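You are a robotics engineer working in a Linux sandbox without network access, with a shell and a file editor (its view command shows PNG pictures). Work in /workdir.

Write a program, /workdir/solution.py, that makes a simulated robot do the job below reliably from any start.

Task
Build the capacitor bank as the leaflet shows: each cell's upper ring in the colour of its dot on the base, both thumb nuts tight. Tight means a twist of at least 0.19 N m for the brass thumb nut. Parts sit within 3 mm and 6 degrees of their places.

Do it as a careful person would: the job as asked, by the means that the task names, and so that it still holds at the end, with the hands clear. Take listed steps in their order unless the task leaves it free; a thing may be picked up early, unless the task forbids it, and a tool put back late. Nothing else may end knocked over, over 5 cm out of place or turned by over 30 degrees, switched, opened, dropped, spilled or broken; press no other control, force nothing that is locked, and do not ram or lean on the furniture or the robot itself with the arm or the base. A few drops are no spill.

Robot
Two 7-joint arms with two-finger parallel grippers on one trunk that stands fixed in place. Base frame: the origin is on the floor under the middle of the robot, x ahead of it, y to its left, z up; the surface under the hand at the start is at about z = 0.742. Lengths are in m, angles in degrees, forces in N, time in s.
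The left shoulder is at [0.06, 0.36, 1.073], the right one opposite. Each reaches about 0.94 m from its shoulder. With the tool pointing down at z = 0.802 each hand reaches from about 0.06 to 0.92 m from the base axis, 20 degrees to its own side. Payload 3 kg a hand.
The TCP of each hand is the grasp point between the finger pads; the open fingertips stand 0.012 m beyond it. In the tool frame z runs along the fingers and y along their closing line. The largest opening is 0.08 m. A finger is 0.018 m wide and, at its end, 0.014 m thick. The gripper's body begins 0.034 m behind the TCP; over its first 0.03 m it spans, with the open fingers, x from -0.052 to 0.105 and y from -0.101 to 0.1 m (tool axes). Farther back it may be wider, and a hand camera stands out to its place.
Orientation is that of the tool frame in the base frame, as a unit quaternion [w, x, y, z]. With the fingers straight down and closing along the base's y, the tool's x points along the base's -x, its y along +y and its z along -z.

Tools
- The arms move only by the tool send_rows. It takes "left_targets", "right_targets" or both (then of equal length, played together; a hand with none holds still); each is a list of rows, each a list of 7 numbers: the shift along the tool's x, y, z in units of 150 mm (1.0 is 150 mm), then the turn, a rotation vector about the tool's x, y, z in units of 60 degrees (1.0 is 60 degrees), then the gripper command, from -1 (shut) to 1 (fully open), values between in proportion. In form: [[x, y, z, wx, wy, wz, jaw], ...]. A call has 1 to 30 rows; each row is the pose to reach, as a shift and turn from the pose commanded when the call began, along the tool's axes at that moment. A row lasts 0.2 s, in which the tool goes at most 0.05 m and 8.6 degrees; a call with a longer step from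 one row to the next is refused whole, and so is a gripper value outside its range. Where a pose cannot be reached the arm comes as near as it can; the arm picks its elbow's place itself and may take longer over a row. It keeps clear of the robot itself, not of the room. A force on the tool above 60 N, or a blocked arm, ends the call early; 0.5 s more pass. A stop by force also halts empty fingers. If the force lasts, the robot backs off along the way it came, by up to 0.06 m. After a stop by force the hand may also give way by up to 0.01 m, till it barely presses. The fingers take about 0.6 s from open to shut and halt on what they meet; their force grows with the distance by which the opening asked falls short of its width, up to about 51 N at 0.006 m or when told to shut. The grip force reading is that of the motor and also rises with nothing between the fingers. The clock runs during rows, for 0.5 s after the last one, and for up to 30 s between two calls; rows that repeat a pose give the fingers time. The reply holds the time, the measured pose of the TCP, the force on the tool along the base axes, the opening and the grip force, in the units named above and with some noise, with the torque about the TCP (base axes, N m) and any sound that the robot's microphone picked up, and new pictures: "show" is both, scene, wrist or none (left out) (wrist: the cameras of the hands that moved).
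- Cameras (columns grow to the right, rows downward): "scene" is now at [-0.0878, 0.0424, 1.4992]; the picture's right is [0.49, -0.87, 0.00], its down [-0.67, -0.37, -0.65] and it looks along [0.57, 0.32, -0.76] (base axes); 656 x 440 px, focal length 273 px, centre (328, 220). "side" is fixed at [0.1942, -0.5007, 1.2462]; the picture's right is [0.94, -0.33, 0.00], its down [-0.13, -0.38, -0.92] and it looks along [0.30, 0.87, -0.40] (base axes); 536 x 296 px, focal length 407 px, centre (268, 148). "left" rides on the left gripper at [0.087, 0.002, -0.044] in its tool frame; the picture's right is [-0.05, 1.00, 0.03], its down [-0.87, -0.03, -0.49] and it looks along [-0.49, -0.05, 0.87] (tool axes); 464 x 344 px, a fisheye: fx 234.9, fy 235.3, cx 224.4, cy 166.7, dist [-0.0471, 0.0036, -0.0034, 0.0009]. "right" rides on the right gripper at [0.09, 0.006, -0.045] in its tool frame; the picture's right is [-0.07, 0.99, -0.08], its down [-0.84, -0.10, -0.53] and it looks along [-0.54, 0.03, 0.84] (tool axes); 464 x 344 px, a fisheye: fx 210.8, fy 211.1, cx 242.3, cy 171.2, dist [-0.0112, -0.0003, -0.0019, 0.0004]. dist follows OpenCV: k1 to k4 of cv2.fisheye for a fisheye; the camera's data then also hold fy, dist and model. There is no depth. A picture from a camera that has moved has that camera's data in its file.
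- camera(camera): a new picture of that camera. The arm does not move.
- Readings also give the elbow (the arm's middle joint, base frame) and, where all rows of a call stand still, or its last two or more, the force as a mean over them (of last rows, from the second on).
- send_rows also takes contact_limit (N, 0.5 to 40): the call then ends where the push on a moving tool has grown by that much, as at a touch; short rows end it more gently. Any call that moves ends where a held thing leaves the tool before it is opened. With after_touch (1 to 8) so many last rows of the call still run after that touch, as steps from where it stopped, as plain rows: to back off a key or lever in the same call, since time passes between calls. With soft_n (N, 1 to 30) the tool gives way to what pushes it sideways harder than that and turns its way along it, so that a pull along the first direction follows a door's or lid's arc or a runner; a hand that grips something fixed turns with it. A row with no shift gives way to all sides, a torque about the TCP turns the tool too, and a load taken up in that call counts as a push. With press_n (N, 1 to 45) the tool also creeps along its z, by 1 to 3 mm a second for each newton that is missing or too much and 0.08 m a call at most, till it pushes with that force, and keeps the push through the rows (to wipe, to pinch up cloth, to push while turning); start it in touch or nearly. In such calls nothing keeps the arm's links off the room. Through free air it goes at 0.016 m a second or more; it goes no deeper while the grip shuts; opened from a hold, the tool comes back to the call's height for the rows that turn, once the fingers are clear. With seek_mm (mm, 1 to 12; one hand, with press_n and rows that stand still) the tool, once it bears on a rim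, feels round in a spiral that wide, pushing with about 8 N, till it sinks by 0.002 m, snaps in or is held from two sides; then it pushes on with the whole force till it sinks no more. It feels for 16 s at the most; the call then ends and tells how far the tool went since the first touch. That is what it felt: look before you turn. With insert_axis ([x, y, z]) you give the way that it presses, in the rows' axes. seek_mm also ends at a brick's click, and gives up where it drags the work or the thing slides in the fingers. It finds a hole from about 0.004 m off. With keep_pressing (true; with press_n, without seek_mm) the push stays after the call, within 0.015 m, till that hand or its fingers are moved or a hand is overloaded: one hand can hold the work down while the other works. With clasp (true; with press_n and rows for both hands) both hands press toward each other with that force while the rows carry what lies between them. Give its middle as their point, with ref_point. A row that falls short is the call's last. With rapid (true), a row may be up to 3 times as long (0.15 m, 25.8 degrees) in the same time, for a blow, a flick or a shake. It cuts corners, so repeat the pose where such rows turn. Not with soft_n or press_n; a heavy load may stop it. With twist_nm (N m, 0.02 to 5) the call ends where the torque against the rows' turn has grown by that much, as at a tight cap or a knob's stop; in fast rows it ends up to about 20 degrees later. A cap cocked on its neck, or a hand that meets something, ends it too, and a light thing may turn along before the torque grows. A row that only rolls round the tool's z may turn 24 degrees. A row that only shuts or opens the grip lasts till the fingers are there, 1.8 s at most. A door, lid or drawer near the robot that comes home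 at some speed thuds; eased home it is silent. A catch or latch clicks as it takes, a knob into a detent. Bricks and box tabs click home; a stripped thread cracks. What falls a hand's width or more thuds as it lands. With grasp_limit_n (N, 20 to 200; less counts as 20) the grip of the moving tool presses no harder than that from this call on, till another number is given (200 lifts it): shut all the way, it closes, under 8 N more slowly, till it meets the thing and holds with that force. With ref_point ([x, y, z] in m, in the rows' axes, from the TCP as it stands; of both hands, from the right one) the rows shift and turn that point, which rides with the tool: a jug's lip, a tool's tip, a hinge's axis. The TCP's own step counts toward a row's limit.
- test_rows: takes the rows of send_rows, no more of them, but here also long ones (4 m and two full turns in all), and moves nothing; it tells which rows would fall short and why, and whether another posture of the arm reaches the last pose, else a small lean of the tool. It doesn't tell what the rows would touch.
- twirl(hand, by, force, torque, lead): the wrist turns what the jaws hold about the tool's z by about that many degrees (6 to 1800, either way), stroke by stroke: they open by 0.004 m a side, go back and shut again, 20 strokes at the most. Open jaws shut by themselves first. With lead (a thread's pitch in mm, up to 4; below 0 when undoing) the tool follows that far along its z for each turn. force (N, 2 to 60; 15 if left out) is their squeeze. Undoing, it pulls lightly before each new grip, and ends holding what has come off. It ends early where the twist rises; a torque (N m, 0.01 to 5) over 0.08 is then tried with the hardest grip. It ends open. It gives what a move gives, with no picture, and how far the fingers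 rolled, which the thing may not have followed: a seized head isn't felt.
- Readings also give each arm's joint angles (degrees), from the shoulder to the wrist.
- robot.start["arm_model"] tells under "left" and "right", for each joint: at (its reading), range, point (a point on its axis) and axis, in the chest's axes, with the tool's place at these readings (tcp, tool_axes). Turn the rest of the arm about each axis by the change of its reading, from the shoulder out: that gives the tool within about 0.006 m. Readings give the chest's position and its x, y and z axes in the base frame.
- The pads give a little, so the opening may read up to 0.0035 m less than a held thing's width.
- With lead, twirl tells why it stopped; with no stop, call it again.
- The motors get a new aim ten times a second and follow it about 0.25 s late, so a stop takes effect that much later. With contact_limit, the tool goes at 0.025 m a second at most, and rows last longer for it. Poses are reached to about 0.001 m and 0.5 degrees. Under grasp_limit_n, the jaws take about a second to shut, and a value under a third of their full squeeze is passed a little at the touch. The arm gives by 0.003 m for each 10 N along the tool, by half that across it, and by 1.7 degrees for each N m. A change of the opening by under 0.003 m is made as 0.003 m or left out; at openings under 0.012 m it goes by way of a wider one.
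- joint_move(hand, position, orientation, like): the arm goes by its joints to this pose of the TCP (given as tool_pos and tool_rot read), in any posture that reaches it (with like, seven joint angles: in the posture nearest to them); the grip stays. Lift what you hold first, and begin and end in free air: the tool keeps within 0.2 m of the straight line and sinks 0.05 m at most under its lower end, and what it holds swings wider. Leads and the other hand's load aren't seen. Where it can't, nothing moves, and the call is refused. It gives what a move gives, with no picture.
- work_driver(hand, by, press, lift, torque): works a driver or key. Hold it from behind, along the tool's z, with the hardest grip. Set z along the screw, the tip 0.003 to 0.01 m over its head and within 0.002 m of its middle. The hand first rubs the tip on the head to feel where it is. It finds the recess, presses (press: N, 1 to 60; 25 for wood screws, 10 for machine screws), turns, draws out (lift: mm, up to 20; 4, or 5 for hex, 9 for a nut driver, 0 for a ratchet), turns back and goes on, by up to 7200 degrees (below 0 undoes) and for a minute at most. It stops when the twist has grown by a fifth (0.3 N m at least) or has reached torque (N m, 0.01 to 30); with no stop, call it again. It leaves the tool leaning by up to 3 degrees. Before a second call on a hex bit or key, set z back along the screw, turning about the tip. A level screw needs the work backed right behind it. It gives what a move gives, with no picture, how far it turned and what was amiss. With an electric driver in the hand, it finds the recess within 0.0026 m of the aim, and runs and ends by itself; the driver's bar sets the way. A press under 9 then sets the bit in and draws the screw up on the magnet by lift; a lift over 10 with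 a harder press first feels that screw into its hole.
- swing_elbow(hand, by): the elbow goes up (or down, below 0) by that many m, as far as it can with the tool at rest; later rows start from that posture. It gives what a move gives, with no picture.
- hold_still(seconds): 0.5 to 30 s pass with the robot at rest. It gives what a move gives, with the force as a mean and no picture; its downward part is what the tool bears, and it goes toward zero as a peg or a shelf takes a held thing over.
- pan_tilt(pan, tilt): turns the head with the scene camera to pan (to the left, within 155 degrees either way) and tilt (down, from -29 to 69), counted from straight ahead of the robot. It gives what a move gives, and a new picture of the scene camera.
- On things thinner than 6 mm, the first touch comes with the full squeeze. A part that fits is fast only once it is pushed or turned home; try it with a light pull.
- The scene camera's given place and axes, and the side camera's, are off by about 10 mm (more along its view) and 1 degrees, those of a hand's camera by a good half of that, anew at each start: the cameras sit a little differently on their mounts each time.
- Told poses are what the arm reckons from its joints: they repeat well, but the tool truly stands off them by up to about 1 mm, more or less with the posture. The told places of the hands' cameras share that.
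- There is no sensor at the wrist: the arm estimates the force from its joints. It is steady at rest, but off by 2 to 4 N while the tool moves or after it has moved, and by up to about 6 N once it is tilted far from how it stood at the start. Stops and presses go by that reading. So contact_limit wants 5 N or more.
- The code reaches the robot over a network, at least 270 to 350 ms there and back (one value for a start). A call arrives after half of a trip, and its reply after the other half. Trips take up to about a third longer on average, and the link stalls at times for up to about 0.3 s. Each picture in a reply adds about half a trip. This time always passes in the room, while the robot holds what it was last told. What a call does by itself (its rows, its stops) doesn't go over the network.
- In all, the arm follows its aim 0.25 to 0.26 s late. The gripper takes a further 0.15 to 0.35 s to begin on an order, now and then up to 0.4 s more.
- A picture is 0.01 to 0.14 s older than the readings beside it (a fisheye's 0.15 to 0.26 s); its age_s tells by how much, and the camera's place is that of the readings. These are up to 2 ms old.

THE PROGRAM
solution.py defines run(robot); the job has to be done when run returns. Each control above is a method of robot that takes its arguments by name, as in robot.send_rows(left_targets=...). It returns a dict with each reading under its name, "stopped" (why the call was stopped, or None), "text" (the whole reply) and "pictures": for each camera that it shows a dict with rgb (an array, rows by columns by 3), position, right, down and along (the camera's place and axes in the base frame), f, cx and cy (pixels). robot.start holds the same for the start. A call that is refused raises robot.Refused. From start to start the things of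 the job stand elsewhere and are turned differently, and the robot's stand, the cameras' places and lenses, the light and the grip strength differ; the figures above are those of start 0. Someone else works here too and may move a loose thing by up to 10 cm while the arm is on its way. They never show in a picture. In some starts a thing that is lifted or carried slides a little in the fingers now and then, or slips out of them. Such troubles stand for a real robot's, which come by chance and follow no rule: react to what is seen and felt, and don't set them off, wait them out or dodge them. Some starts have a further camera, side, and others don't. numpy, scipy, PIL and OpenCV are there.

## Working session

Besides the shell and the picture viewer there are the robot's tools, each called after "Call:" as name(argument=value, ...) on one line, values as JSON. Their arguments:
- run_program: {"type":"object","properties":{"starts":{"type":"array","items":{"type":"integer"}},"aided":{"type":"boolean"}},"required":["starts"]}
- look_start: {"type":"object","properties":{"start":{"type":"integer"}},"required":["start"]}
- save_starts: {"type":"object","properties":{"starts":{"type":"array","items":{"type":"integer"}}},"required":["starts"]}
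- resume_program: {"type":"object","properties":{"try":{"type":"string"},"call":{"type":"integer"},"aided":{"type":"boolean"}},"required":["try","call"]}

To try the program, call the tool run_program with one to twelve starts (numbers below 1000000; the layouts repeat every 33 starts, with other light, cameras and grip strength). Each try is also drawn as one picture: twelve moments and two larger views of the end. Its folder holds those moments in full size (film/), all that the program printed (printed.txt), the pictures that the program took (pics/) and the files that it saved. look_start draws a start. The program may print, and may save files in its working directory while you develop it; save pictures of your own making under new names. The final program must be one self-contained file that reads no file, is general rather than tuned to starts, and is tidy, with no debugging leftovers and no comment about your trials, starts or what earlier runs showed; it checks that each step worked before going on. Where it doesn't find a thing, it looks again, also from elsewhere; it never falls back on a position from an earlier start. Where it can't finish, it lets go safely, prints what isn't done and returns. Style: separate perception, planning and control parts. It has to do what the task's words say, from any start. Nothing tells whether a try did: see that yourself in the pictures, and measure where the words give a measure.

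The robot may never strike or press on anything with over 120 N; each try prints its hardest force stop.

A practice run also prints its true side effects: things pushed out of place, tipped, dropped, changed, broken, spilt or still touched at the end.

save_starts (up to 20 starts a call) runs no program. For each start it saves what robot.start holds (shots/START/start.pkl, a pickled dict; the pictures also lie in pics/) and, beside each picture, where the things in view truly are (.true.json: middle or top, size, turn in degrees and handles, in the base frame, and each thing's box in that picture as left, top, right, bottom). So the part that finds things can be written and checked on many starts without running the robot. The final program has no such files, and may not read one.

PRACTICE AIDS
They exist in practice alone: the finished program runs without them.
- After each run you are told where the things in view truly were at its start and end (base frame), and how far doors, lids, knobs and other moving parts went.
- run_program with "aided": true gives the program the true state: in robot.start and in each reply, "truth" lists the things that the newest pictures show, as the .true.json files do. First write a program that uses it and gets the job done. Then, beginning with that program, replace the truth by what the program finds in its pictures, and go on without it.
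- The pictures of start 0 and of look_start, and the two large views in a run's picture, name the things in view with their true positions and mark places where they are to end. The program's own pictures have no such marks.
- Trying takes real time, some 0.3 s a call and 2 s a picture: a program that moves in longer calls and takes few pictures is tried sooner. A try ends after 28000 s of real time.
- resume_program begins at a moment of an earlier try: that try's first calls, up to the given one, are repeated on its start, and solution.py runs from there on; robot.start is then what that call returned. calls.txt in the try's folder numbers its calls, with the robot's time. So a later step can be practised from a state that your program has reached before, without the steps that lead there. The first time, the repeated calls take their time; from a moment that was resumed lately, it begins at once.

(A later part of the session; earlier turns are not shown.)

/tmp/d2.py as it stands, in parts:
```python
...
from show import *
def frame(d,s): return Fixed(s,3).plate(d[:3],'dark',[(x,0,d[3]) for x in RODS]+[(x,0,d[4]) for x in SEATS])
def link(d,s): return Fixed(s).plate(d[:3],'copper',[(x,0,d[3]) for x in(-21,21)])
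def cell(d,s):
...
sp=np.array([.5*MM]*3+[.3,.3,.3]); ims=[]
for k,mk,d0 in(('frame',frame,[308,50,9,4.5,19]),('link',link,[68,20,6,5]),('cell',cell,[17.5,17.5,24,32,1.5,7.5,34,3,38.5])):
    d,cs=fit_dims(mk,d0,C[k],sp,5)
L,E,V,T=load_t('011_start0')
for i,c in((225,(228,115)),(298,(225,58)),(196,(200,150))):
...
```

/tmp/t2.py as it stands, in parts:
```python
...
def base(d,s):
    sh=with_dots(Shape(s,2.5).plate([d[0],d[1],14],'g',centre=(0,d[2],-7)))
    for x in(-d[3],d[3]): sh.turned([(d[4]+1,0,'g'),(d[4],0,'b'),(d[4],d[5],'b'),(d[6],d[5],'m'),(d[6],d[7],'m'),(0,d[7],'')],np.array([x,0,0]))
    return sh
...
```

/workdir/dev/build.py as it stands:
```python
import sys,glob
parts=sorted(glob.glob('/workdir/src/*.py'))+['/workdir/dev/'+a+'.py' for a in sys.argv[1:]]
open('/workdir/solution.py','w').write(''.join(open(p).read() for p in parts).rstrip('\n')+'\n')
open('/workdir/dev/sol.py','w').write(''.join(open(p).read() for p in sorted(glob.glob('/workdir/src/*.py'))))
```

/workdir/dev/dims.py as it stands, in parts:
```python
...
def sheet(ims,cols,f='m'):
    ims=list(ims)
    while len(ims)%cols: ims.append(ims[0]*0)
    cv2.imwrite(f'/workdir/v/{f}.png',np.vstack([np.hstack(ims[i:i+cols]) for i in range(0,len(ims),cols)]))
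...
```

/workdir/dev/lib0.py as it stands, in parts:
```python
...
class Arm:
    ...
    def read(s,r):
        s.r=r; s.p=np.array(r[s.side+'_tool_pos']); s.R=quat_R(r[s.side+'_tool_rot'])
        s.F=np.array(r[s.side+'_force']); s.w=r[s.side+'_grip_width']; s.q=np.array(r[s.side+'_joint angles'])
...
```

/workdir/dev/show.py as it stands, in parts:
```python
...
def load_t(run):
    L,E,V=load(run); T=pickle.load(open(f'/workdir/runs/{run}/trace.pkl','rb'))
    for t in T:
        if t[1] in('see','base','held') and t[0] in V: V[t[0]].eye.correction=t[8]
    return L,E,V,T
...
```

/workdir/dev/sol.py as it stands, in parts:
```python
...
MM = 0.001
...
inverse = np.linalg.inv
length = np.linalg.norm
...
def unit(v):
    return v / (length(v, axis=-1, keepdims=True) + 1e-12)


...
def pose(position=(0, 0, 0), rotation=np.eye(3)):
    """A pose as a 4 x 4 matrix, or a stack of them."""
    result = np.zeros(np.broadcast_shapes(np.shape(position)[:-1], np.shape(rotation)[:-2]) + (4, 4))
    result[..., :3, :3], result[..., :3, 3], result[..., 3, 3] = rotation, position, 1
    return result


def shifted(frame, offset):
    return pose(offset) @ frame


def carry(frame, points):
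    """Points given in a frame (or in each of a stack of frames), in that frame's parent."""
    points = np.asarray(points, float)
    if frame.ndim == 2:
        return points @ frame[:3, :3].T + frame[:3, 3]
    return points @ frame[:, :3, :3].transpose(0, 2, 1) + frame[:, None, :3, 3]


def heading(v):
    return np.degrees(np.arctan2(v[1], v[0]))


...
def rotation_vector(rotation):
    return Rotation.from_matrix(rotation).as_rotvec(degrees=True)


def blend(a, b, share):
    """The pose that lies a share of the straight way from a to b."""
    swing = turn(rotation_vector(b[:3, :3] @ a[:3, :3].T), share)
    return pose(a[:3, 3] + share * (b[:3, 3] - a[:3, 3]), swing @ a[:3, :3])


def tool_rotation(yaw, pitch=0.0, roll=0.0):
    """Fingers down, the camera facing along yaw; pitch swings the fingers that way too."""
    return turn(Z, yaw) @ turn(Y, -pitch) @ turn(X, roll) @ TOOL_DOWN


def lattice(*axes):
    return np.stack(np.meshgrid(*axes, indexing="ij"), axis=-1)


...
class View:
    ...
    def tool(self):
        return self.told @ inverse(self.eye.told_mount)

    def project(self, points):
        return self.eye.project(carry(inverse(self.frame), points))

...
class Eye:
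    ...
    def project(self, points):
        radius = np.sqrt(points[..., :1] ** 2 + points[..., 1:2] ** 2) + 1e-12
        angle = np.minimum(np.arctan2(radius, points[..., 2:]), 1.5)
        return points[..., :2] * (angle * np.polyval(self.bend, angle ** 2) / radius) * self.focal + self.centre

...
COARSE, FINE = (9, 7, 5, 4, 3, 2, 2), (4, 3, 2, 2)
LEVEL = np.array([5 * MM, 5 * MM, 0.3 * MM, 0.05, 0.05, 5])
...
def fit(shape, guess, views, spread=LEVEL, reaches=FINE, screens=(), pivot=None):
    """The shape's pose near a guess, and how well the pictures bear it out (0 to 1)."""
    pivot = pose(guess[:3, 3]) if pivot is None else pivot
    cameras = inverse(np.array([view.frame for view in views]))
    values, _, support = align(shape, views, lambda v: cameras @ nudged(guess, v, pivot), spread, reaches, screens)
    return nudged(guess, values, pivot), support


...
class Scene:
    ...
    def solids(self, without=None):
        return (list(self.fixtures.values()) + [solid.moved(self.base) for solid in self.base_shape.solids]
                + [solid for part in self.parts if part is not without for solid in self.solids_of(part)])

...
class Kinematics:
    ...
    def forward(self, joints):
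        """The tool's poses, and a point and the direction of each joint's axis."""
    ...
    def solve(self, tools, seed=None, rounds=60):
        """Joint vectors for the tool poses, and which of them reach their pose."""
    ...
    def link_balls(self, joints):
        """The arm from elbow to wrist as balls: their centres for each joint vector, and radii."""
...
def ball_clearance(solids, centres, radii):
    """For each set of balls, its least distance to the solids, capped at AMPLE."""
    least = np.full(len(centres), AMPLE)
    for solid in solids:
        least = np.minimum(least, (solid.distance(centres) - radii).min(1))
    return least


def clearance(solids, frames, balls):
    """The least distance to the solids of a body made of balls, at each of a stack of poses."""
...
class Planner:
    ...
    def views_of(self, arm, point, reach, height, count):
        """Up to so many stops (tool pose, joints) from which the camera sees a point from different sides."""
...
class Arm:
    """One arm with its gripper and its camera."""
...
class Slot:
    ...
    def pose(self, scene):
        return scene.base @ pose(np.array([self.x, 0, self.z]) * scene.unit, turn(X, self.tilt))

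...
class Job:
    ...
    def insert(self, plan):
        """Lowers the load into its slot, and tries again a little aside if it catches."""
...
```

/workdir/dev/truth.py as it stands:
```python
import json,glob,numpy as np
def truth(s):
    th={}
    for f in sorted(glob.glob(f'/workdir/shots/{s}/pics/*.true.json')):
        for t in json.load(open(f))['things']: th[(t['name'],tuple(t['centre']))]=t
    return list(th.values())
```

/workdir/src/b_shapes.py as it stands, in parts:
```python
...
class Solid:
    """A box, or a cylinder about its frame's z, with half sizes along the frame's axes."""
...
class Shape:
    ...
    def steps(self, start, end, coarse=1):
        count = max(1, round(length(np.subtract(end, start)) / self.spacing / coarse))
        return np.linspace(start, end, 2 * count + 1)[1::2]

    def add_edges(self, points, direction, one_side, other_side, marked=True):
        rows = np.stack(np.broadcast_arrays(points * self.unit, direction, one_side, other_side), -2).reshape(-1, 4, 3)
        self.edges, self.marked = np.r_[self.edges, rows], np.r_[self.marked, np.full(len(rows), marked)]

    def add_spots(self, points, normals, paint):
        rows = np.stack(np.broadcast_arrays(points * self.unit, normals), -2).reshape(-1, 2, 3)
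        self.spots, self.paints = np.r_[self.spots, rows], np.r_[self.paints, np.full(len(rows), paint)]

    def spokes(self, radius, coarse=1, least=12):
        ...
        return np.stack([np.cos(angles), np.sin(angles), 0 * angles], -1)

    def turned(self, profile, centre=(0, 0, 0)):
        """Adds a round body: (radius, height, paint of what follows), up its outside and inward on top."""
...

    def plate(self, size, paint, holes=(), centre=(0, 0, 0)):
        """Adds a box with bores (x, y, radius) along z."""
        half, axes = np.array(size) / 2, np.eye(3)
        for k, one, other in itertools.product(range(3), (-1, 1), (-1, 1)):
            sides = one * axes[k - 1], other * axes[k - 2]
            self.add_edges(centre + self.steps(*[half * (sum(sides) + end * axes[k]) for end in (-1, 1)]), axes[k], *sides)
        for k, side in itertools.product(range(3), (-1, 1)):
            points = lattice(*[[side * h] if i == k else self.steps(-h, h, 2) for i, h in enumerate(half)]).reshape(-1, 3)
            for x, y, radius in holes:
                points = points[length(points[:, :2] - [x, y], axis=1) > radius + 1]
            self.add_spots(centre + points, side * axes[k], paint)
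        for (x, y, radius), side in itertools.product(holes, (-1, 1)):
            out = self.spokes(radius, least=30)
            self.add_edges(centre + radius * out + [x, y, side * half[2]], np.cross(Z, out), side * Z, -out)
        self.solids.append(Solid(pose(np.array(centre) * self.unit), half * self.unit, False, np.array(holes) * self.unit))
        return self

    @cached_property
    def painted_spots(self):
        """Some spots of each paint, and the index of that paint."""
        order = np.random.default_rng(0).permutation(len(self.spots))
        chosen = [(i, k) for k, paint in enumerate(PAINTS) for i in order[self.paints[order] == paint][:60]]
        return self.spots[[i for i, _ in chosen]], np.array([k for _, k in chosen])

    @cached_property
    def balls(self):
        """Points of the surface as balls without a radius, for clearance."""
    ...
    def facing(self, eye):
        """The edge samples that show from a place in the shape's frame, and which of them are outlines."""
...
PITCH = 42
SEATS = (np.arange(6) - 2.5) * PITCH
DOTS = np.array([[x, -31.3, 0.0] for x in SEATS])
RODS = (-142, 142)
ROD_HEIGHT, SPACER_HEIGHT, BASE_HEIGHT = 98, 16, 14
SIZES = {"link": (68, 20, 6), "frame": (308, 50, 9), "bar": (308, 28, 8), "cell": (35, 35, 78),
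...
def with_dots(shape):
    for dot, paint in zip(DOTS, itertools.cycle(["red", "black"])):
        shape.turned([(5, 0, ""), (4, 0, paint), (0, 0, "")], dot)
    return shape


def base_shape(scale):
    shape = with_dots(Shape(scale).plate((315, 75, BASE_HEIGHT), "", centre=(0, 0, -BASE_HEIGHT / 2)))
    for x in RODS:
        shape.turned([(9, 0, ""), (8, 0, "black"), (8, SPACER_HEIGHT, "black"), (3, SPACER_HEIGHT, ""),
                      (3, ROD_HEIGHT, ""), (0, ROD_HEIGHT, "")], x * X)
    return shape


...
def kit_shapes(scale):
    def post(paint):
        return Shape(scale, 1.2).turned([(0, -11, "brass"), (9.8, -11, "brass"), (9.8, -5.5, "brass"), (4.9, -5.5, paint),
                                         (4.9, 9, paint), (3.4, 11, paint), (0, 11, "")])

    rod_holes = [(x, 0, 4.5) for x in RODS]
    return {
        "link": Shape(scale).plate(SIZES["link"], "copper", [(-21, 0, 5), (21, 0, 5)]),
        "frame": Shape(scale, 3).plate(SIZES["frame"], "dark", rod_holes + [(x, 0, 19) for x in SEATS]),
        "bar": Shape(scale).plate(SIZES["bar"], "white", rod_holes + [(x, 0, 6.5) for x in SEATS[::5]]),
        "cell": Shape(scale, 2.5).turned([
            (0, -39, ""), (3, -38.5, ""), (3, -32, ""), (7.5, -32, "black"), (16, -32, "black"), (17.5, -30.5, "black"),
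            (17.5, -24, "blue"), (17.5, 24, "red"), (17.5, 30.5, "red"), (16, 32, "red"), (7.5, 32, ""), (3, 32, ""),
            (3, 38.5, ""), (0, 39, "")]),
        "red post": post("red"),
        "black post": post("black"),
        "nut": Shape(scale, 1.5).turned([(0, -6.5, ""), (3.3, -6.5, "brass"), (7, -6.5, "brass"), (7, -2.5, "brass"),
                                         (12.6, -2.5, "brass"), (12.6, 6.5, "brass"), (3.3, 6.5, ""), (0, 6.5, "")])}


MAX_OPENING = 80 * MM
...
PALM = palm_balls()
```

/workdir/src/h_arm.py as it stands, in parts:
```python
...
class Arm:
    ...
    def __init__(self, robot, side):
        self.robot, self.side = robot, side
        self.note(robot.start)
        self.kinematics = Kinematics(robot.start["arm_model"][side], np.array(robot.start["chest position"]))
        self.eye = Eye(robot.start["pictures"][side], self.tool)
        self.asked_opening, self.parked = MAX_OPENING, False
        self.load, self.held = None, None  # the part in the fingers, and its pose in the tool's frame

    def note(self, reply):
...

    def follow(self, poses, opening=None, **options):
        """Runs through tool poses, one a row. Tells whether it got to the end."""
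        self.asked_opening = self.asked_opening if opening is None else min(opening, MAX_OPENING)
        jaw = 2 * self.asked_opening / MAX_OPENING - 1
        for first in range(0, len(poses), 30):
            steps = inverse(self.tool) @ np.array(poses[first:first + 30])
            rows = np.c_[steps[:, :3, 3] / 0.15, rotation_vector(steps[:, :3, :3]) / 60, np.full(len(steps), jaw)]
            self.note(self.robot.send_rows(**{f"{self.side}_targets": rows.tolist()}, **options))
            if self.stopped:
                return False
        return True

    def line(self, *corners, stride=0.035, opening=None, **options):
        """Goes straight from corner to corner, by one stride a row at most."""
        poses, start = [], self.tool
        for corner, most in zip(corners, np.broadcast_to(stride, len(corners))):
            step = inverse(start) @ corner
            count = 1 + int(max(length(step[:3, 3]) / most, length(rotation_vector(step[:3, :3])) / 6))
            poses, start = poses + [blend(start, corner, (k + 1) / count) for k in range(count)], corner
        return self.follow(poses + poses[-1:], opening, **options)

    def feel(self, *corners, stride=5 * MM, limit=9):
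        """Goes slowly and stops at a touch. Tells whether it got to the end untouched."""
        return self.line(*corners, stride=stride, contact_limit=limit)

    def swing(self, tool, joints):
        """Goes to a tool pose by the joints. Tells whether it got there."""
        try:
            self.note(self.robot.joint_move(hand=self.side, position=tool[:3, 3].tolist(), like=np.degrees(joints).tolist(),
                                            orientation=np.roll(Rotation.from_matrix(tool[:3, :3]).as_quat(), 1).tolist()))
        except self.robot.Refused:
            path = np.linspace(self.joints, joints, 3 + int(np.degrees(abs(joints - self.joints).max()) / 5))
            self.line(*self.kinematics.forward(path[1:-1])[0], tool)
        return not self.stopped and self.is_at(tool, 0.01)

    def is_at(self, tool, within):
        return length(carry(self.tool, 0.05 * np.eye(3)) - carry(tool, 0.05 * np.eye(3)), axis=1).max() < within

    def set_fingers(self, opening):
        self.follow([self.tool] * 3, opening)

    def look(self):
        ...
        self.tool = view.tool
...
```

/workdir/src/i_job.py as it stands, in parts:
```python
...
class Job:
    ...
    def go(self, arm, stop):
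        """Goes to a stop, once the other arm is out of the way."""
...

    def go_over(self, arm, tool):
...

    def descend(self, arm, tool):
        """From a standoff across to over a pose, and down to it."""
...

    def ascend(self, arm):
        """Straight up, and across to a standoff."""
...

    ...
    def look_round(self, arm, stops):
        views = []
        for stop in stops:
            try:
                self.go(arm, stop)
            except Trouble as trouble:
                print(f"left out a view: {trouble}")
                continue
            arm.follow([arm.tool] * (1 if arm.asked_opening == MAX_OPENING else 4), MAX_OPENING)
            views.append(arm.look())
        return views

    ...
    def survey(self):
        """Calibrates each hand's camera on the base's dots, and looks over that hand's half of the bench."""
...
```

View /workdir/v/m.png

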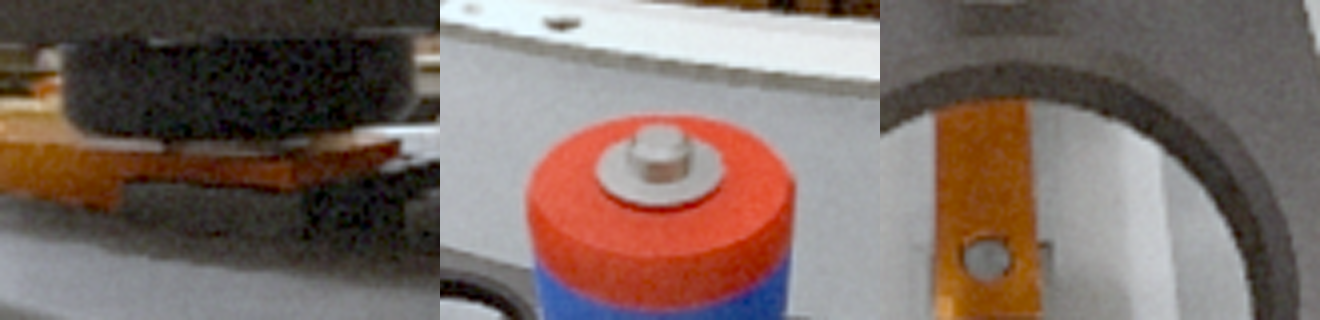

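```bash
cd /workdir && export OMP_NUM_THREADS=1 OPENBLAS_NUM_THREADS=1; python3 - <<'EOF'
s=open('src/b_shapes.py').read()
old=s[s.index('    def plate(self'):s.index('    @cached_property\n    def painted_spots')]
new='''    def plate(self, size, paint, holes=(), chamfer=0.0, centre=(0, 0, 0)):
        """Adds a box with chamfered bores (x, y, radius) along z."""
        half, axes = np.array(size) / 2, np.eye(3)
        for k, one, other in itertools.product(range(3), (-1, 1), (-1, 1)):
            sides = one * axes[k - 1], other * axes[k - 2]
            self.add_edges(centre + self.steps(*[half * (sum(sides) + end * axes[k]) for end in (-1, 1)]), axes[k], *sides)
        for k, side in itertools.product(range(3), (-1, 1)):
            points = lattice(*[[side * h] if i == k else self.steps(-h, h, 2) for i, h in enumerate(half)]).reshape(-1, 3)
            for x, y, radius in holes:
                points = points[length(points[:, :2] - [x, y], axis=1) > radius + chamfer + 0.5]
            self.add_spots(centre + points, side * axes[k], paint)
        for (x, y, radius), side in itertools.product(holes, (-1, 1)):
            out, mouth = self.spokes(radius, least=30), np.add(centre, [x, y, side * half[2]])
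            slope = unit(side * Z - out)
            self.add_edges(mouth + (radius + chamfer) * out, np.cross(Z, out), side * Z, slope)
            self.add_edges(mouth + radius * out - side * chamfer * Z, np.cross(Z, out), slope, -out, chamfer > 0)
        self.solids.append(Solid(pose(np.array(centre) * self.unit), half * self.unit, False, np.array(holes) * self.unit))
        return self

'''
s=s.replace(old,new)
open('src/b_shapes.py','w').write(s)
s=open('/tmp/d2.py').read()
s=s.replace("for x in SEATS])","for x in SEATS],d[5])").replace("for x in(-21,21)])","for x in(-21,21)],d[4])").replace("[308,50,9,4.5,19]","[308,50,9,4.2,18.6,1.3]").replace("[68,20,6,5]","[68,20,6,4.4,1.3]")
s=s[:s.index("L,E,V,T=load_t('011_start0')")].replace(",('cell',cell,[17.5,17.5,24,32,1.5,7.5,34,3,38.5])","")+'''    for c in ([cs[2]] if k=='frame' else [cs[2]]):
        v=c[2][0]; sh=mk(d,c[1]); e,_=sh.facing(carry(inverse(c[0]),v.place)); u=v.project(carry(c[0],e[:,0])); cx,cy,r=(225,150,70) if k=='frame' else (226,232,35); kk=330/r
        im=(255*(v.rgb.clip(0,255)/255)**.55).astype(np.uint8)[cy-r:cy+r,cx-r:cx+r,::-1]; im=cv2.resize(im,None,fx=kk,fy=kk,interpolation=cv2.INTER_CUBIC)
        for p in (u-[cx-r,cy-r]+.5)*kk-.5: cv2.circle(im,tuple(np.rint(p*8).astype(int)),9,(0,255,0),-1,cv2.LINE_AA,3)
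        ims.append(im)
sheet(ims,2)
'''
open('/tmp/d2.py','w').write(s)
EOF
python3 dev/build.py rec; python3 /tmp/d2.py
```

```text
[307.59  49.81   9.39   3.6   18.06   1.48] +- [0.41 0.04 0.04 0.11 0.01 0.01] support [0.77 0.8  0.82 0.86]
[67.52 19.93  6.06  4.81  0.62] +- [0.08 0.03 0.03 0.02 0.02] support [0.71 0.78 0.82 0.89]
```

View /workdir/v/m.png

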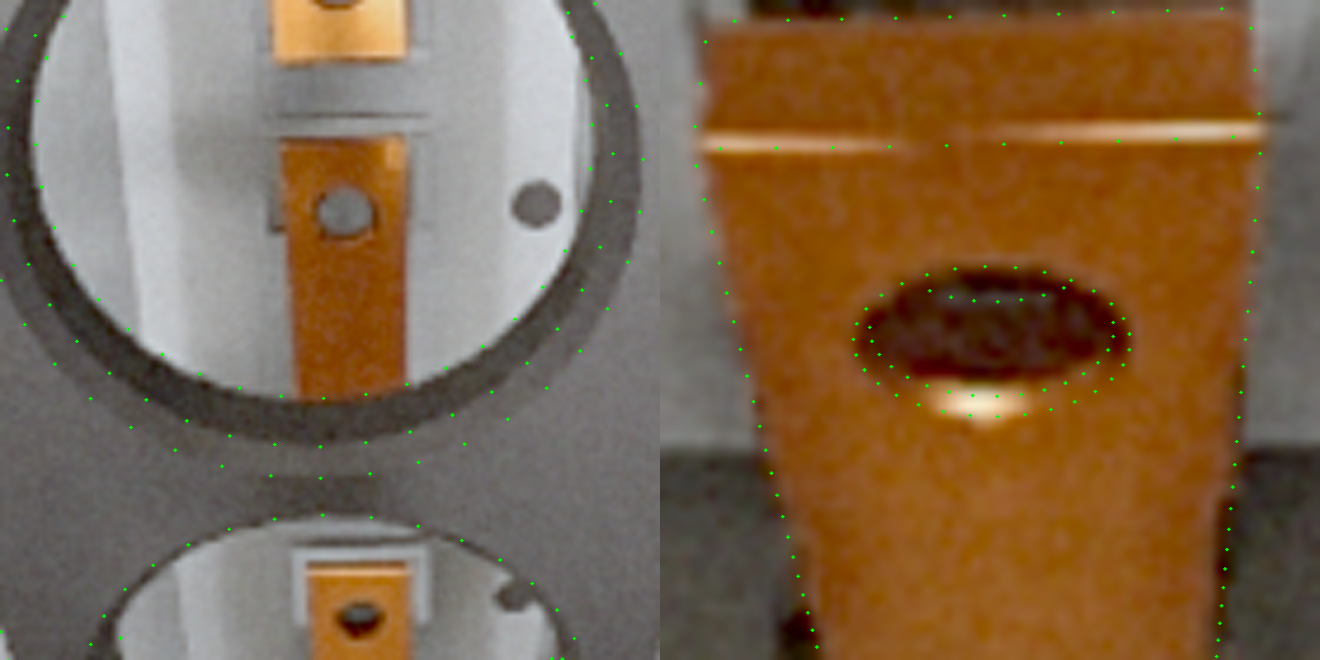

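```bash
cd /workdir && export OMP_NUM_THREADS=1 OPENBLAS_NUM_THREADS=1; python3 - <<'EOF'
s=open('src/b_shapes.py').read()
s=s.replace("[x, -31.3, 0.0]","[x, -31.6, 0.0]")
s=s.replace('shape.turned([(5, 0, ""), (4, 0, paint), (0, 0, "")], dot)','shape.turned([(5.5, 0, ""), (4.5, 0, paint), (0, 0, "")], dot)')
s=s.replace('''                      (3, ROD_HEIGHT, ""), (0, ROD_HEIGHT, "")], x * X)
    return shape
''','''                      (2.8, ROD_HEIGHT, ""), (0, ROD_HEIGHT, "")], x * X)
    for x, end in itertools.product(POCKETS, (-1, 1)):
        shape.plate((2.6, 27, POCKET_HEIGHT), "", centre=(x + 36.15 * end, 0, POCKET_HEIGHT / 2))
        for y in (-12.2, 12.2):
            shape.plate((16.7, 2.6, POCKET_HEIGHT), "", centre=(x + 26.5 * end, y, POCKET_HEIGHT / 2))
    return shape
''').replace('(3, SPACER_HEIGHT, "")','(2.8, SPACER_HEIGHT, "")').replace("plate((315, 75,","plate((314.5, 75,")
s=s.replace("ROD_HEIGHT, SPACER_HEIGHT, BASE_HEIGHT = 98, 16, 14","POCKETS = (-2 * PITCH, 0, 2 * PITCH)\nROD_HEIGHT, SPACER_HEIGHT, POCKET_HEIGHT, BASE_HEIGHT = 98, 16, 3.9, 14")
s=s.replace('''    rod_holes = [(x, 0, 4.5) for x in RODS]''','''    rod_holes = [(x, 0, 3.8) for x in RODS]''')
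s=s.replace('''[(-21, 0, 5), (21, 0, 5)])''','''[(-21, 0, 4.3), (21, 0, 4.3)], 1.2)''').replace("[(x, 0, 19) for x in SEATS])","[(x, 0, 18.15) for x in SEATS], 1.5)").replace("[(x, 0, 6.5) for x in SEATS[::5]])","[(x, 0, 5.8) for x in SEATS[::5]], 1.5)")
s=s.replace('''            (0, -39, ""), (3, -38.5, ""), (3, -32, ""), (7.5, -32, "black"), (16, -32, "black"), (17.5, -30.5, "black"),
            (17.5, -24, "blue"), (17.5, 24, "red"), (17.5, 30.5, "red"), (16, 32, "red"), (7.5, 32, ""), (3, 32, ""),
            (3, 38.5, ""), (0, 39, "")]),''','''            (0, -39, ""), (2.9, -38.8, ""), (2.9, -34, ""), (7.9, -34, ""), (7.9, -32, "black"), (16.1, -32, "black"),
            (17.4, -30.7, "black"), (17.4, -24, "blue"), (17.4, 24, "red"), (17.4, 30.7, "red"), (16.1, 32, "red"),
            (7.9, 32, ""), (7.9, 34, ""), (2.9, 34, ""), (2.9, 38.8, ""), (0, 39, "")]),''')
open('src/b_shapes.py','w').write(s)

s=open('src/h_arm.py').read()
s=s.replace('''        self.asked_opening, self.parked = MAX_OPENING, False
''','''        self.asked, self.asked_opening, self.parked = self.tool, MAX_OPENING, False
''')
old=s[s.index('    def follow(self'):s.index('    def is_at(')]
new='''    def follow(self, poses, opening=None, **options):
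        """Runs through tool poses, one a row. Tells whether it got to the end."""
        self.asked_opening = self.asked_opening if opening is None else min(opening, MAX_OPENING)
        jaw = 2 * self.asked_opening / MAX_OPENING - 1
        for first in range(0, len(poses), 30):
            path = np.array([self.asked, *poses[first:first + 30]])
            steps = inverse(self.asked) @ path[1:]
            rows = np.c_[steps[:, :3, 3] / 0.15, rotation_vector(steps[:, :3, :3]) / 60, np.full(len(steps), jaw)]
            self.note(self.robot.send_rows(**{f"{self.side}_targets": rows.tolist()}, **options))
            if self.stopped:
                passed = [blend(a, b, share) for a, b in zip(path, path[1:]) for share in np.linspace(0, 1, 20)]
                self.assume(min(passed, key=lambda frame: length((frame - self.tool)[:3, 3])), 1.5 * MM)
                return False
            self.assume(path[-1], 8 * MM)
        return True

    def assume(self, asked, within):
        """Rows count from the pose last asked for, which the robot gives up when the tool stays far from it."""
        self.asked = asked if self.is_at(asked, within) else self.tool

    def line(self, *corners, stride=0.035, opening=None, **options):
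        """Goes straight from corner to corner, by one stride a row at most."""
        poses, start = [], self.asked
        for corner, most in zip(corners, np.broadcast_to(stride, len(corners))):
            step = inverse(start) @ corner
            count = 1 + int(max(length(step[:3, 3]) / most, length(rotation_vector(step[:3, :3])) / 6))
            poses, start = poses + [blend(start, corner, (k + 1) / count) for k in range(count)], corner
        return self.follow(poses + poses[-1:], opening, **options)

    def feel(self, *corners, stride=5 * MM, limit=9):
        """Goes slowly and stops at a touch. Tells whether it got to the end untouched."""
        return self.line(*corners, stride=stride, contact_limit=limit)

    def trim(self, tool):
        """Goes to a pose close by, and asks for as much more as the joints' friction keeps it short."""
        self.line(tool, stride=3 * MM)
        for _ in range(3):
            if not self.is_at(tool, 0.4 * MM) and self.is_at(self.asked, 2 * MM):
                self.line(tool @ inverse(self.tool) @ self.asked)

    def swing(self, tool, joints):
        """Goes to a tool pose by the joints. Tells whether it got there."""
        try:
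            self.note(self.robot.joint_move(hand=self.side, position=tool[:3, 3].tolist(), like=np.degrees(joints).tolist(),
                                            orientation=np.roll(Rotation.from_matrix(tool[:3, :3]).as_quat(), 1).tolist()))
            self.assume(tool, 2 * MM)
        except self.robot.Refused:
            path = np.linspace(self.joints, joints, 3 + int(np.degrees(abs(joints - self.joints).max()) / 5))
            self.line(*self.kinematics.forward(path[1:-1])[0], tool)
        return not self.stopped and self.is_at(tool, 0.01)

'''
s=s.replace(old,new).replace("self.follow([self.tool] * 3, opening)","self.follow([self.asked] * 3, opening)")
open('src/h_arm.py','w').write(s)
s=open('src/i_job.py').read()
s=s.replace("arm.follow([arm.tool] *","arm.follow([arm.asked] *")
open('src/i_job.py','w').write(s)
EOF
cat > dev/exp1.py <<'EOF'


def run(robot):
    J = Job(robot); J.survey(); S = J.scene; P = J.planner; arm = J.arms[0]
    def where():
        vs = J.look_round(arm, P.views_of(arm, S.base[:3, 3], 0.12, 0.2, 2))
        f, su = fit(S.base_shape, S.base, vs, LEVEL, COARSE); print('base', (inverse(S.base) @ f)[:3, 3] * 1e3, heading((inverse(S.base) @ f)[:3, 0]), su)
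    where()
    t = S.base @ pose([0.0, 0, 0.0135], tool_rotation(180))
    t = S.base @ pose([S.unit * 142 - 0.032, 0, 0.018], tool_rotation(90, 0, 0))
    t = S.base @ pose([-S.unit * 142, -0.022, S.unit * 98 + 0.003], tool_rotation(90, 0, 0))
    J.go_over(arm, t); arm.set_fingers(0); J.descend(arm, t)
    for d in (0.009, 0.012, 0.014, 0.016):
        arm.feel(shifted(t, d * S.base[:3, 1]), stride=1 * MM, limit=25); print('push', d, (inverse(S.base) @ arm.tool)[:3, 3] * 1e3, arm.force, arm.stopped); arm.look()
    arm.line(t); J.ascend(arm); where()
    for y, z in ((-0.1, 0.2), (0.05, 0.25)):
        t = S.mat @ pose([-0.39, y, z], tool_rotation(180, 50))
        t = S.mat @ pose([-0.29, y, z], tool_rotation(90, 0))
        J.go(arm, (t, arm.kinematics.solve(t[None])[0][0]))
        arm.feel(shifted(t, -0.08 * S.mat[:3, 0]), stride=3 * MM, limit=8); print('wall', (inverse(S.mat) @ arm.tool)[:3, 3] * 1e3, arm.force, arm.stopped, clearance([S.fixtures['wall']], arm.tool[None], PALM), ball_clearance([S.fixtures['wall']], *arm.kinematics.link_balls(arm.joints[None])) * 1e3, clearance([S.fixtures['wall']], shifted(arm.tool, 0.04 * S.mat[:3, 0])[None], PALM) * 1e3 - 40)
        arm.line(t)
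EOF
python3 dev/build.py exp1 rec
```

```text
(no output)
```

Call:
run_program(starts=[0,6,13], aided=true)

```text
start 0: the program ran to its end; ended at 199 s after 115 calls; force stops 0; side effects: none; picture: runs/012_start0/film.png
truly, at the start (base frame, m): blue cell middle [0.35, 0.741, 0.76], turned -99.0 degrees; blue cell middle [0.43, 0.646, 0.787], turned 152.0 degrees; blue cell middle [0.512, 0.713, 0.787], turned -89.0 degrees; blue cell middle [0.305, 0.663, 0.76], turned 112.0 degrees; blue cell middle [0.711, 0.793, 0.76], turned -157.0 degrees; blue cell middle [0.581, 0.634, 0.787], turned 38.0 degrees; copper link middle [0.42, 0.099, 0.759], turned -55.0 degrees; copper link middle [0.477, 0.114, 0.759], turned 104.0 degrees; copper link middle [0.526, 0.129, 0.759], turned 122.0 degrees; copper link middle [0.575, 0.153, 0.759], turned -77.0 degrees; copper link middle [0.627, 0.171, 0.759], turned -76.0 degrees; cell frame middle [0.466, 0.425, 0.747], turned -79.0 degrees; clamp bar middle [0.373, 0.404, 0.746], turned -82.0 degrees; red terminal post middle [0.704, 0.137, 0.753], turned -123.0 degrees; black terminal post middle [0.556, 0.038, 0.753], turned 2.0 degrees; brass thumb nut middle [0.729, 0.009, 0.749], turned 135.0 degrees
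truly, at the end (base frame, m): blue cell middle [0.35, 0.741, 0.76], turned -99.0 degrees; blue cell middle [0.43, 0.646, 0.787], turned 152.0 degrees; blue cell middle [0.512, 0.713, 0.787], turned -89.0 degrees; blue cell middle [0.305, 0.663, 0.76], turned 112.0 degrees; blue cell middle [0.711, 0.793, 0.76], turned -157.0 degrees; blue cell middle [0.581, 0.634, 0.787], turned 38.0 degrees; copper link middle [0.42, 0.099, 0.759], turned -55.0 degrees; copper link middle [0.477, 0.114, 0.759], turned 104.0 degrees; copper link middle [0.526, 0.129, 0.759], turned 122.0 degrees; copper link middle [0.575, 0.153, 0.759], turned -77.0 degrees; copper link middle [0.627, 0.171, 0.759], turned -76.0 degrees; cell frame middle [0.466, 0.425, 0.747], turned -79.0 degrees; clamp bar middle [0.373, 0.404, 0.746], turned -82.0 degrees; red terminal post middle [0.704, 0.137, 0.753], turned -123.0 degrees; black terminal post middle [0.556, 0.038, 0.753], turned 2.0 degrees; brass thumb nut middle [0.729, 0.009, 0.749], turned 135.0 degrees
wall [-338.63   49.5   249.2 ] [ 0.3 -0.9 -0.5] stopped in row 19 (left hand): the force on the tool changed by as much as was asked; the commanded pose now lies on the row's line, as far along as the tool got [-0.01] [40.] [-17.61]
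cpu 28.2

start 6: the program ran to its end; ended at 196 s after 115 calls; force stops 0; side effects: none; picture: runs/012_start6/film.png
truly, at the start (base frame, m): blue cell middle [0.476, 0.75, 0.762], turned -64.0 degrees; blue cell middle [0.534, 0.608, 0.788], turned -25.0 degrees; blue cell middle [0.592, 0.69, 0.788], turned 168.0 degrees; blue cell middle [0.44, 0.625, 0.762], turned 5.0 degrees; blue cell middle [0.59, 0.792, 0.762], turned 104.0 degrees; blue cell middle [0.675, 0.634, 0.788], turned 161.0 degrees; copper link middle [0.553, 0.082, 0.763], turned -81.0 degrees; copper link middle [0.6, 0.098, 0.763], turned 94.0 degrees; copper link middle [0.653, 0.108, 0.763], turned -81.0 degrees; copper link middle [0.698, 0.126, 0.763], turned 80.0 degrees; copper link middle [0.741, 0.141, 0.763], turned -98.0 degrees; cell frame middle [0.536, 0.384, 0.75], turned -71.0 degrees; clamp bar middle [0.462, 0.275, 0.749], turned -80.0 degrees; red terminal post middle [0.855, 0.015, 0.756], turned -59.0 degrees; black terminal post middle [0.633, -0.005, 0.756], turned -162.0 degrees; brass thumb nut middle [0.54, 0.001, 0.752], turned -145.0 degrees
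truly, at the end (base frame, m): blue cell middle [0.476, 0.75, 0.762], turned -64.0 degrees; blue cell middle [0.534, 0.608, 0.788], turned -25.0 degrees; blue cell middle [0.592, 0.69, 0.788], turned 168.0 degrees; blue cell middle [0.44, 0.625, 0.762], turned 5.0 degrees; blue cell middle [0.59, 0.792, 0.762], turned 104.0 degrees; blue cell middle [0.675, 0.634, 0.788], turned 161.0 degrees; copper link middle [0.553, 0.082, 0.763], turned -81.0 degrees; copper link middle [0.6, 0.098, 0.763], turned 94.0 degrees; copper link middle [0.653, 0.108, 0.763], turned -81.0 degrees; copper link middle [0.698, 0.126, 0.763], turned 80.0 degrees; copper link middle [0.741, 0.141, 0.763], turned -98.0 degrees; cell frame middle [0.536, 0.384, 0.75], turned -71.0 degrees; clamp bar middle [0.462, 0.275, 0.749], turned -80.0 degrees; red terminal post middle [0.855, 0.015, 0.756], turned -59.0 degrees; black terminal post middle [0.633, -0.005, 0.756], turned -162.0 degrees; brass thumb nut middle [0.54, 0.001, 0.752], turned -145.0 degrees
wall [-340.36   49.7   250.01] [ 0.4  0.6 -0.1] stopped in row 19 (left hand): the force on the tool changed by as much as was asked; the commanded pose now lies on the row's line, as far along as the tool got [-0.01] [40.] [-19.14]
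cpu 28.9

start 13: the program ran to its end; ended at 192 s after 116 calls; force stops 0; side effects: none; picture: runs/012_start13/film.png
truly, at the start (base frame, m): blue cell middle [0.946, 0.376, 0.752], turned -51.0 degrees; blue cell middle [0.575, 0.312, 0.777], turned 37.0 degrees; blue cell middle [0.656, 0.37, 0.777], turned -142.0 degrees; blue cell middle [0.749, 0.009, 0.752], turned 133.0 degrees; blue cell middle [0.653, 0.491, 0.752], turned 177.0 degrees; blue cell middle [0.717, 0.291, 0.777], turned 165.0 degrees; copper link middle [0.439, -0.128, 0.752], turned 71.0 degrees; copper link middle [0.485, -0.128, 0.752], turned 82.0 degrees; copper link middle [0.535, -0.139, 0.752], turned -115.0 degrees; copper link middle [0.579, -0.141, 0.752], turned -93.0 degrees; copper link middle [0.628, -0.152, 0.752], turned 94.0 degrees; cell frame middle [0.564, 0.105, 0.739], turned -97.0 degrees; clamp bar middle [0.473, 0.139, 0.739], turned -100.0 degrees; red terminal post middle [0.692, -0.141, 0.746], turned -80.0 degrees; black terminal post middle [0.795, -0.234, 0.746], turned -92.0 degrees; brass thumb nut middle [0.439, -0.201, 0.741], turned 163.0 degrees
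truly, at the end (base frame, m): blue cell middle [0.946, 0.376, 0.752], turned -51.0 degrees; blue cell middle [0.575, 0.312, 0.777], turned 37.0 degrees; blue cell middle [0.656, 0.37, 0.777], turned -142.0 degrees; blue cell middle [0.749, 0.009, 0.752], turned 133.0 degrees; blue cell middle [0.653, 0.491, 0.752], turned 177.0 degrees; blue cell middle [0.717, 0.291, 0.777], turned 165.0 degrees; copper link middle [0.439, -0.128, 0.752], turned 71.0 degrees; copper link middle [0.485, -0.128, 0.752], turned 82.0 degrees; copper link middle [0.535, -0.139, 0.752], turned -115.0 degrees; copper link middle [0.579, -0.141, 0.752], turned -93.0 degrees; copper link middle [0.628, -0.152, 0.752], turned 94.0 degrees; cell frame middle [0.564, 0.105, 0.739], turned -97.0 degrees; clamp bar middle [0.473, 0.139, 0.739], turned -100.0 degrees; red terminal post middle [0.692, -0.141, 0.746], turned -80.0 degrees; black terminal post middle [0.795, -0.234, 0.746], turned -92.0 degrees; brass thumb nut middle [0.439, -0.201, 0.741], turned 163.0 degrees
wall [-338.99   49.74  249.87] [-2.3 -2.3 -0.9] stopped in row 19 (left hand): the force on the tool changed by as much as was asked; the commanded pose now lies on the row's line, as far along as the tool got [-0.01] [40.] [-17.99]
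cpu 29.7
```

```bash
cd /workdir && cat runs/012_start*/out.txt | sed 's/stopped in row.*tool got/STOP/' | cut -c1-150
```

```text
base [ 0.39 -0.07 -1.19] -0.04193897076735372 0.7662500904672168
push 0.009 [-148.82  -13.33  106.31] [ 0.2  0.6 -0.6] None
push 0.012 [-149.2   -11.35  105.21] [-4.1 -0.1  0.9] None
push 0.014 [-149.29   -9.41  105.51] [-4.7 -0.3  0.4] None
push 0.016 [-149.05   -7.92  105.11] [-3.5  0.4  0.4] None
base [ 0.71  0.42 -0.56] -0.11477306819655227 0.7892736242415612
wall [-338.69 -100.21  200.  ] [ 0.4 -0.4  0.1] STOP [-0.01] [40.] [-17.46]
wall [-338.63   49.5   249.2 ] [ 0.3 -0.9 -0.5] STOP [-0.01] [40.] [-17.61]
cpu 28.2
base [ 0.13 -0.05 -0.07] 0.015755113765967454 0.7810672611396989
push 0.009 [-141.19  -13.19  100.29] [-0.2 -1.9 -0.4] None
push 0.012 [-141.07  -11.47  100.69] [-3.3 -1.3  0.9] None
push 0.014 [-141.08   -9.46  100.39] [-2.9 -0.9  0.5] None
push 0.016 [-140.87   -6.72  100.69] [-3.3 -0.2  1. ] None
base [ 0.09 -0.16  0.08] 0.03930347621601173 0.7520323258498135
wall [-339.56 -100.56  199.47] [-0.6 -1.5 -1. ] STOP [-0.01] [40.] [-17.86]
wall [-338.99   49.74  249.87] [-2.3 -2.3 -0.9] STOP [-0.01] [40.] [-17.99]
cpu 29.7
base [-0.31  0.05 -0.32] -0.017288580521411002 0.6234523275030578
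push 0.009 [-140.7   -12.94  100.02] [-1.2  0.3  0.5] None
push 0.012 [-140.94  -10.    100.22] [-2.4 -0.2  1.4] None
push 0.014 [-140.86   -8.55  100.52] [-2.4 -0.3  0.8] None
push 0.016 [-140.87   -6.43  100.52] [-2.2  0.4  0.6] None
base [-0.8   2.72 -0.29] -1.1746391514745456 0.6488474467767783
wall [-340.57 -100.01  199.61] [ 0.  -1.2  0.4] STOP [-0.01] [40.] [-19.35]
wall [-340.36   49.7   250.01] [ 0.4  0.6 -0.1] STOP [-0.01] [40.] [-19.14]
cpu 28.9
```

```bash
cd /workdir && export OMP_NUM_THREADS=1 OPENBLAS_NUM_THREADS=1
python3 - <<'EOF'
import sys; sys.path.insert(0,'dev')
from truth import truth
from collections import Counter
c=Counter(); rows=[]
for s in range(33):
    T=truth(s); T=T if isinstance(T,list) else list(T.values())
    for t in T: c[(t['name'],round(t.get('tilt',0)/10)*10)]+=1
    k=Counter(round(t.get('tilt',0)/90) for t in T if t['name']=='blue cell'); rows.append(f"{s}:{k[0]}r{k[2]}b{k[1]}l")
print(c); print(' '.join(rows))
EOF
```

```text
Counter({('copper link', 0): 165, ('blue cell', 180): 99, ('blue cell', 90): 98, ('cell frame', 0): 33, ('clamp bar', 0): 33, ('red terminal post', 0): 33, ('black terminal post', 0): 33, ('brass thumb nut', 0): 33, ('blue cell', 0): 1})
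0:0r3b3l 1:0r3b3l 2:0r3b3l 3:0r3b3l 4:0r3b3l 5:0r3b3l 6:0r3b3l 7:0r3b3l 8:0r3b3l 9:0r3b3l 10:0r3b3l 11:0r3b3l 12:0r3b3l 13:0r3b3l 14:0r3b3l 15:0r3b3l 16:0r3b3l 17:1r3b2l 18:0r3b3l 19:0r3b3l 20:0r3b3l 21:0r3b3l 22:0r3b3l 23:0r3b3l 24:0r3b3l 25:0r3b3l 26:0r3b3l 27:0r3b3l 28:0r3b3l 29:0r3b3l 30:0r3b3l 31:0r3b3l 32:0r3b3l
```

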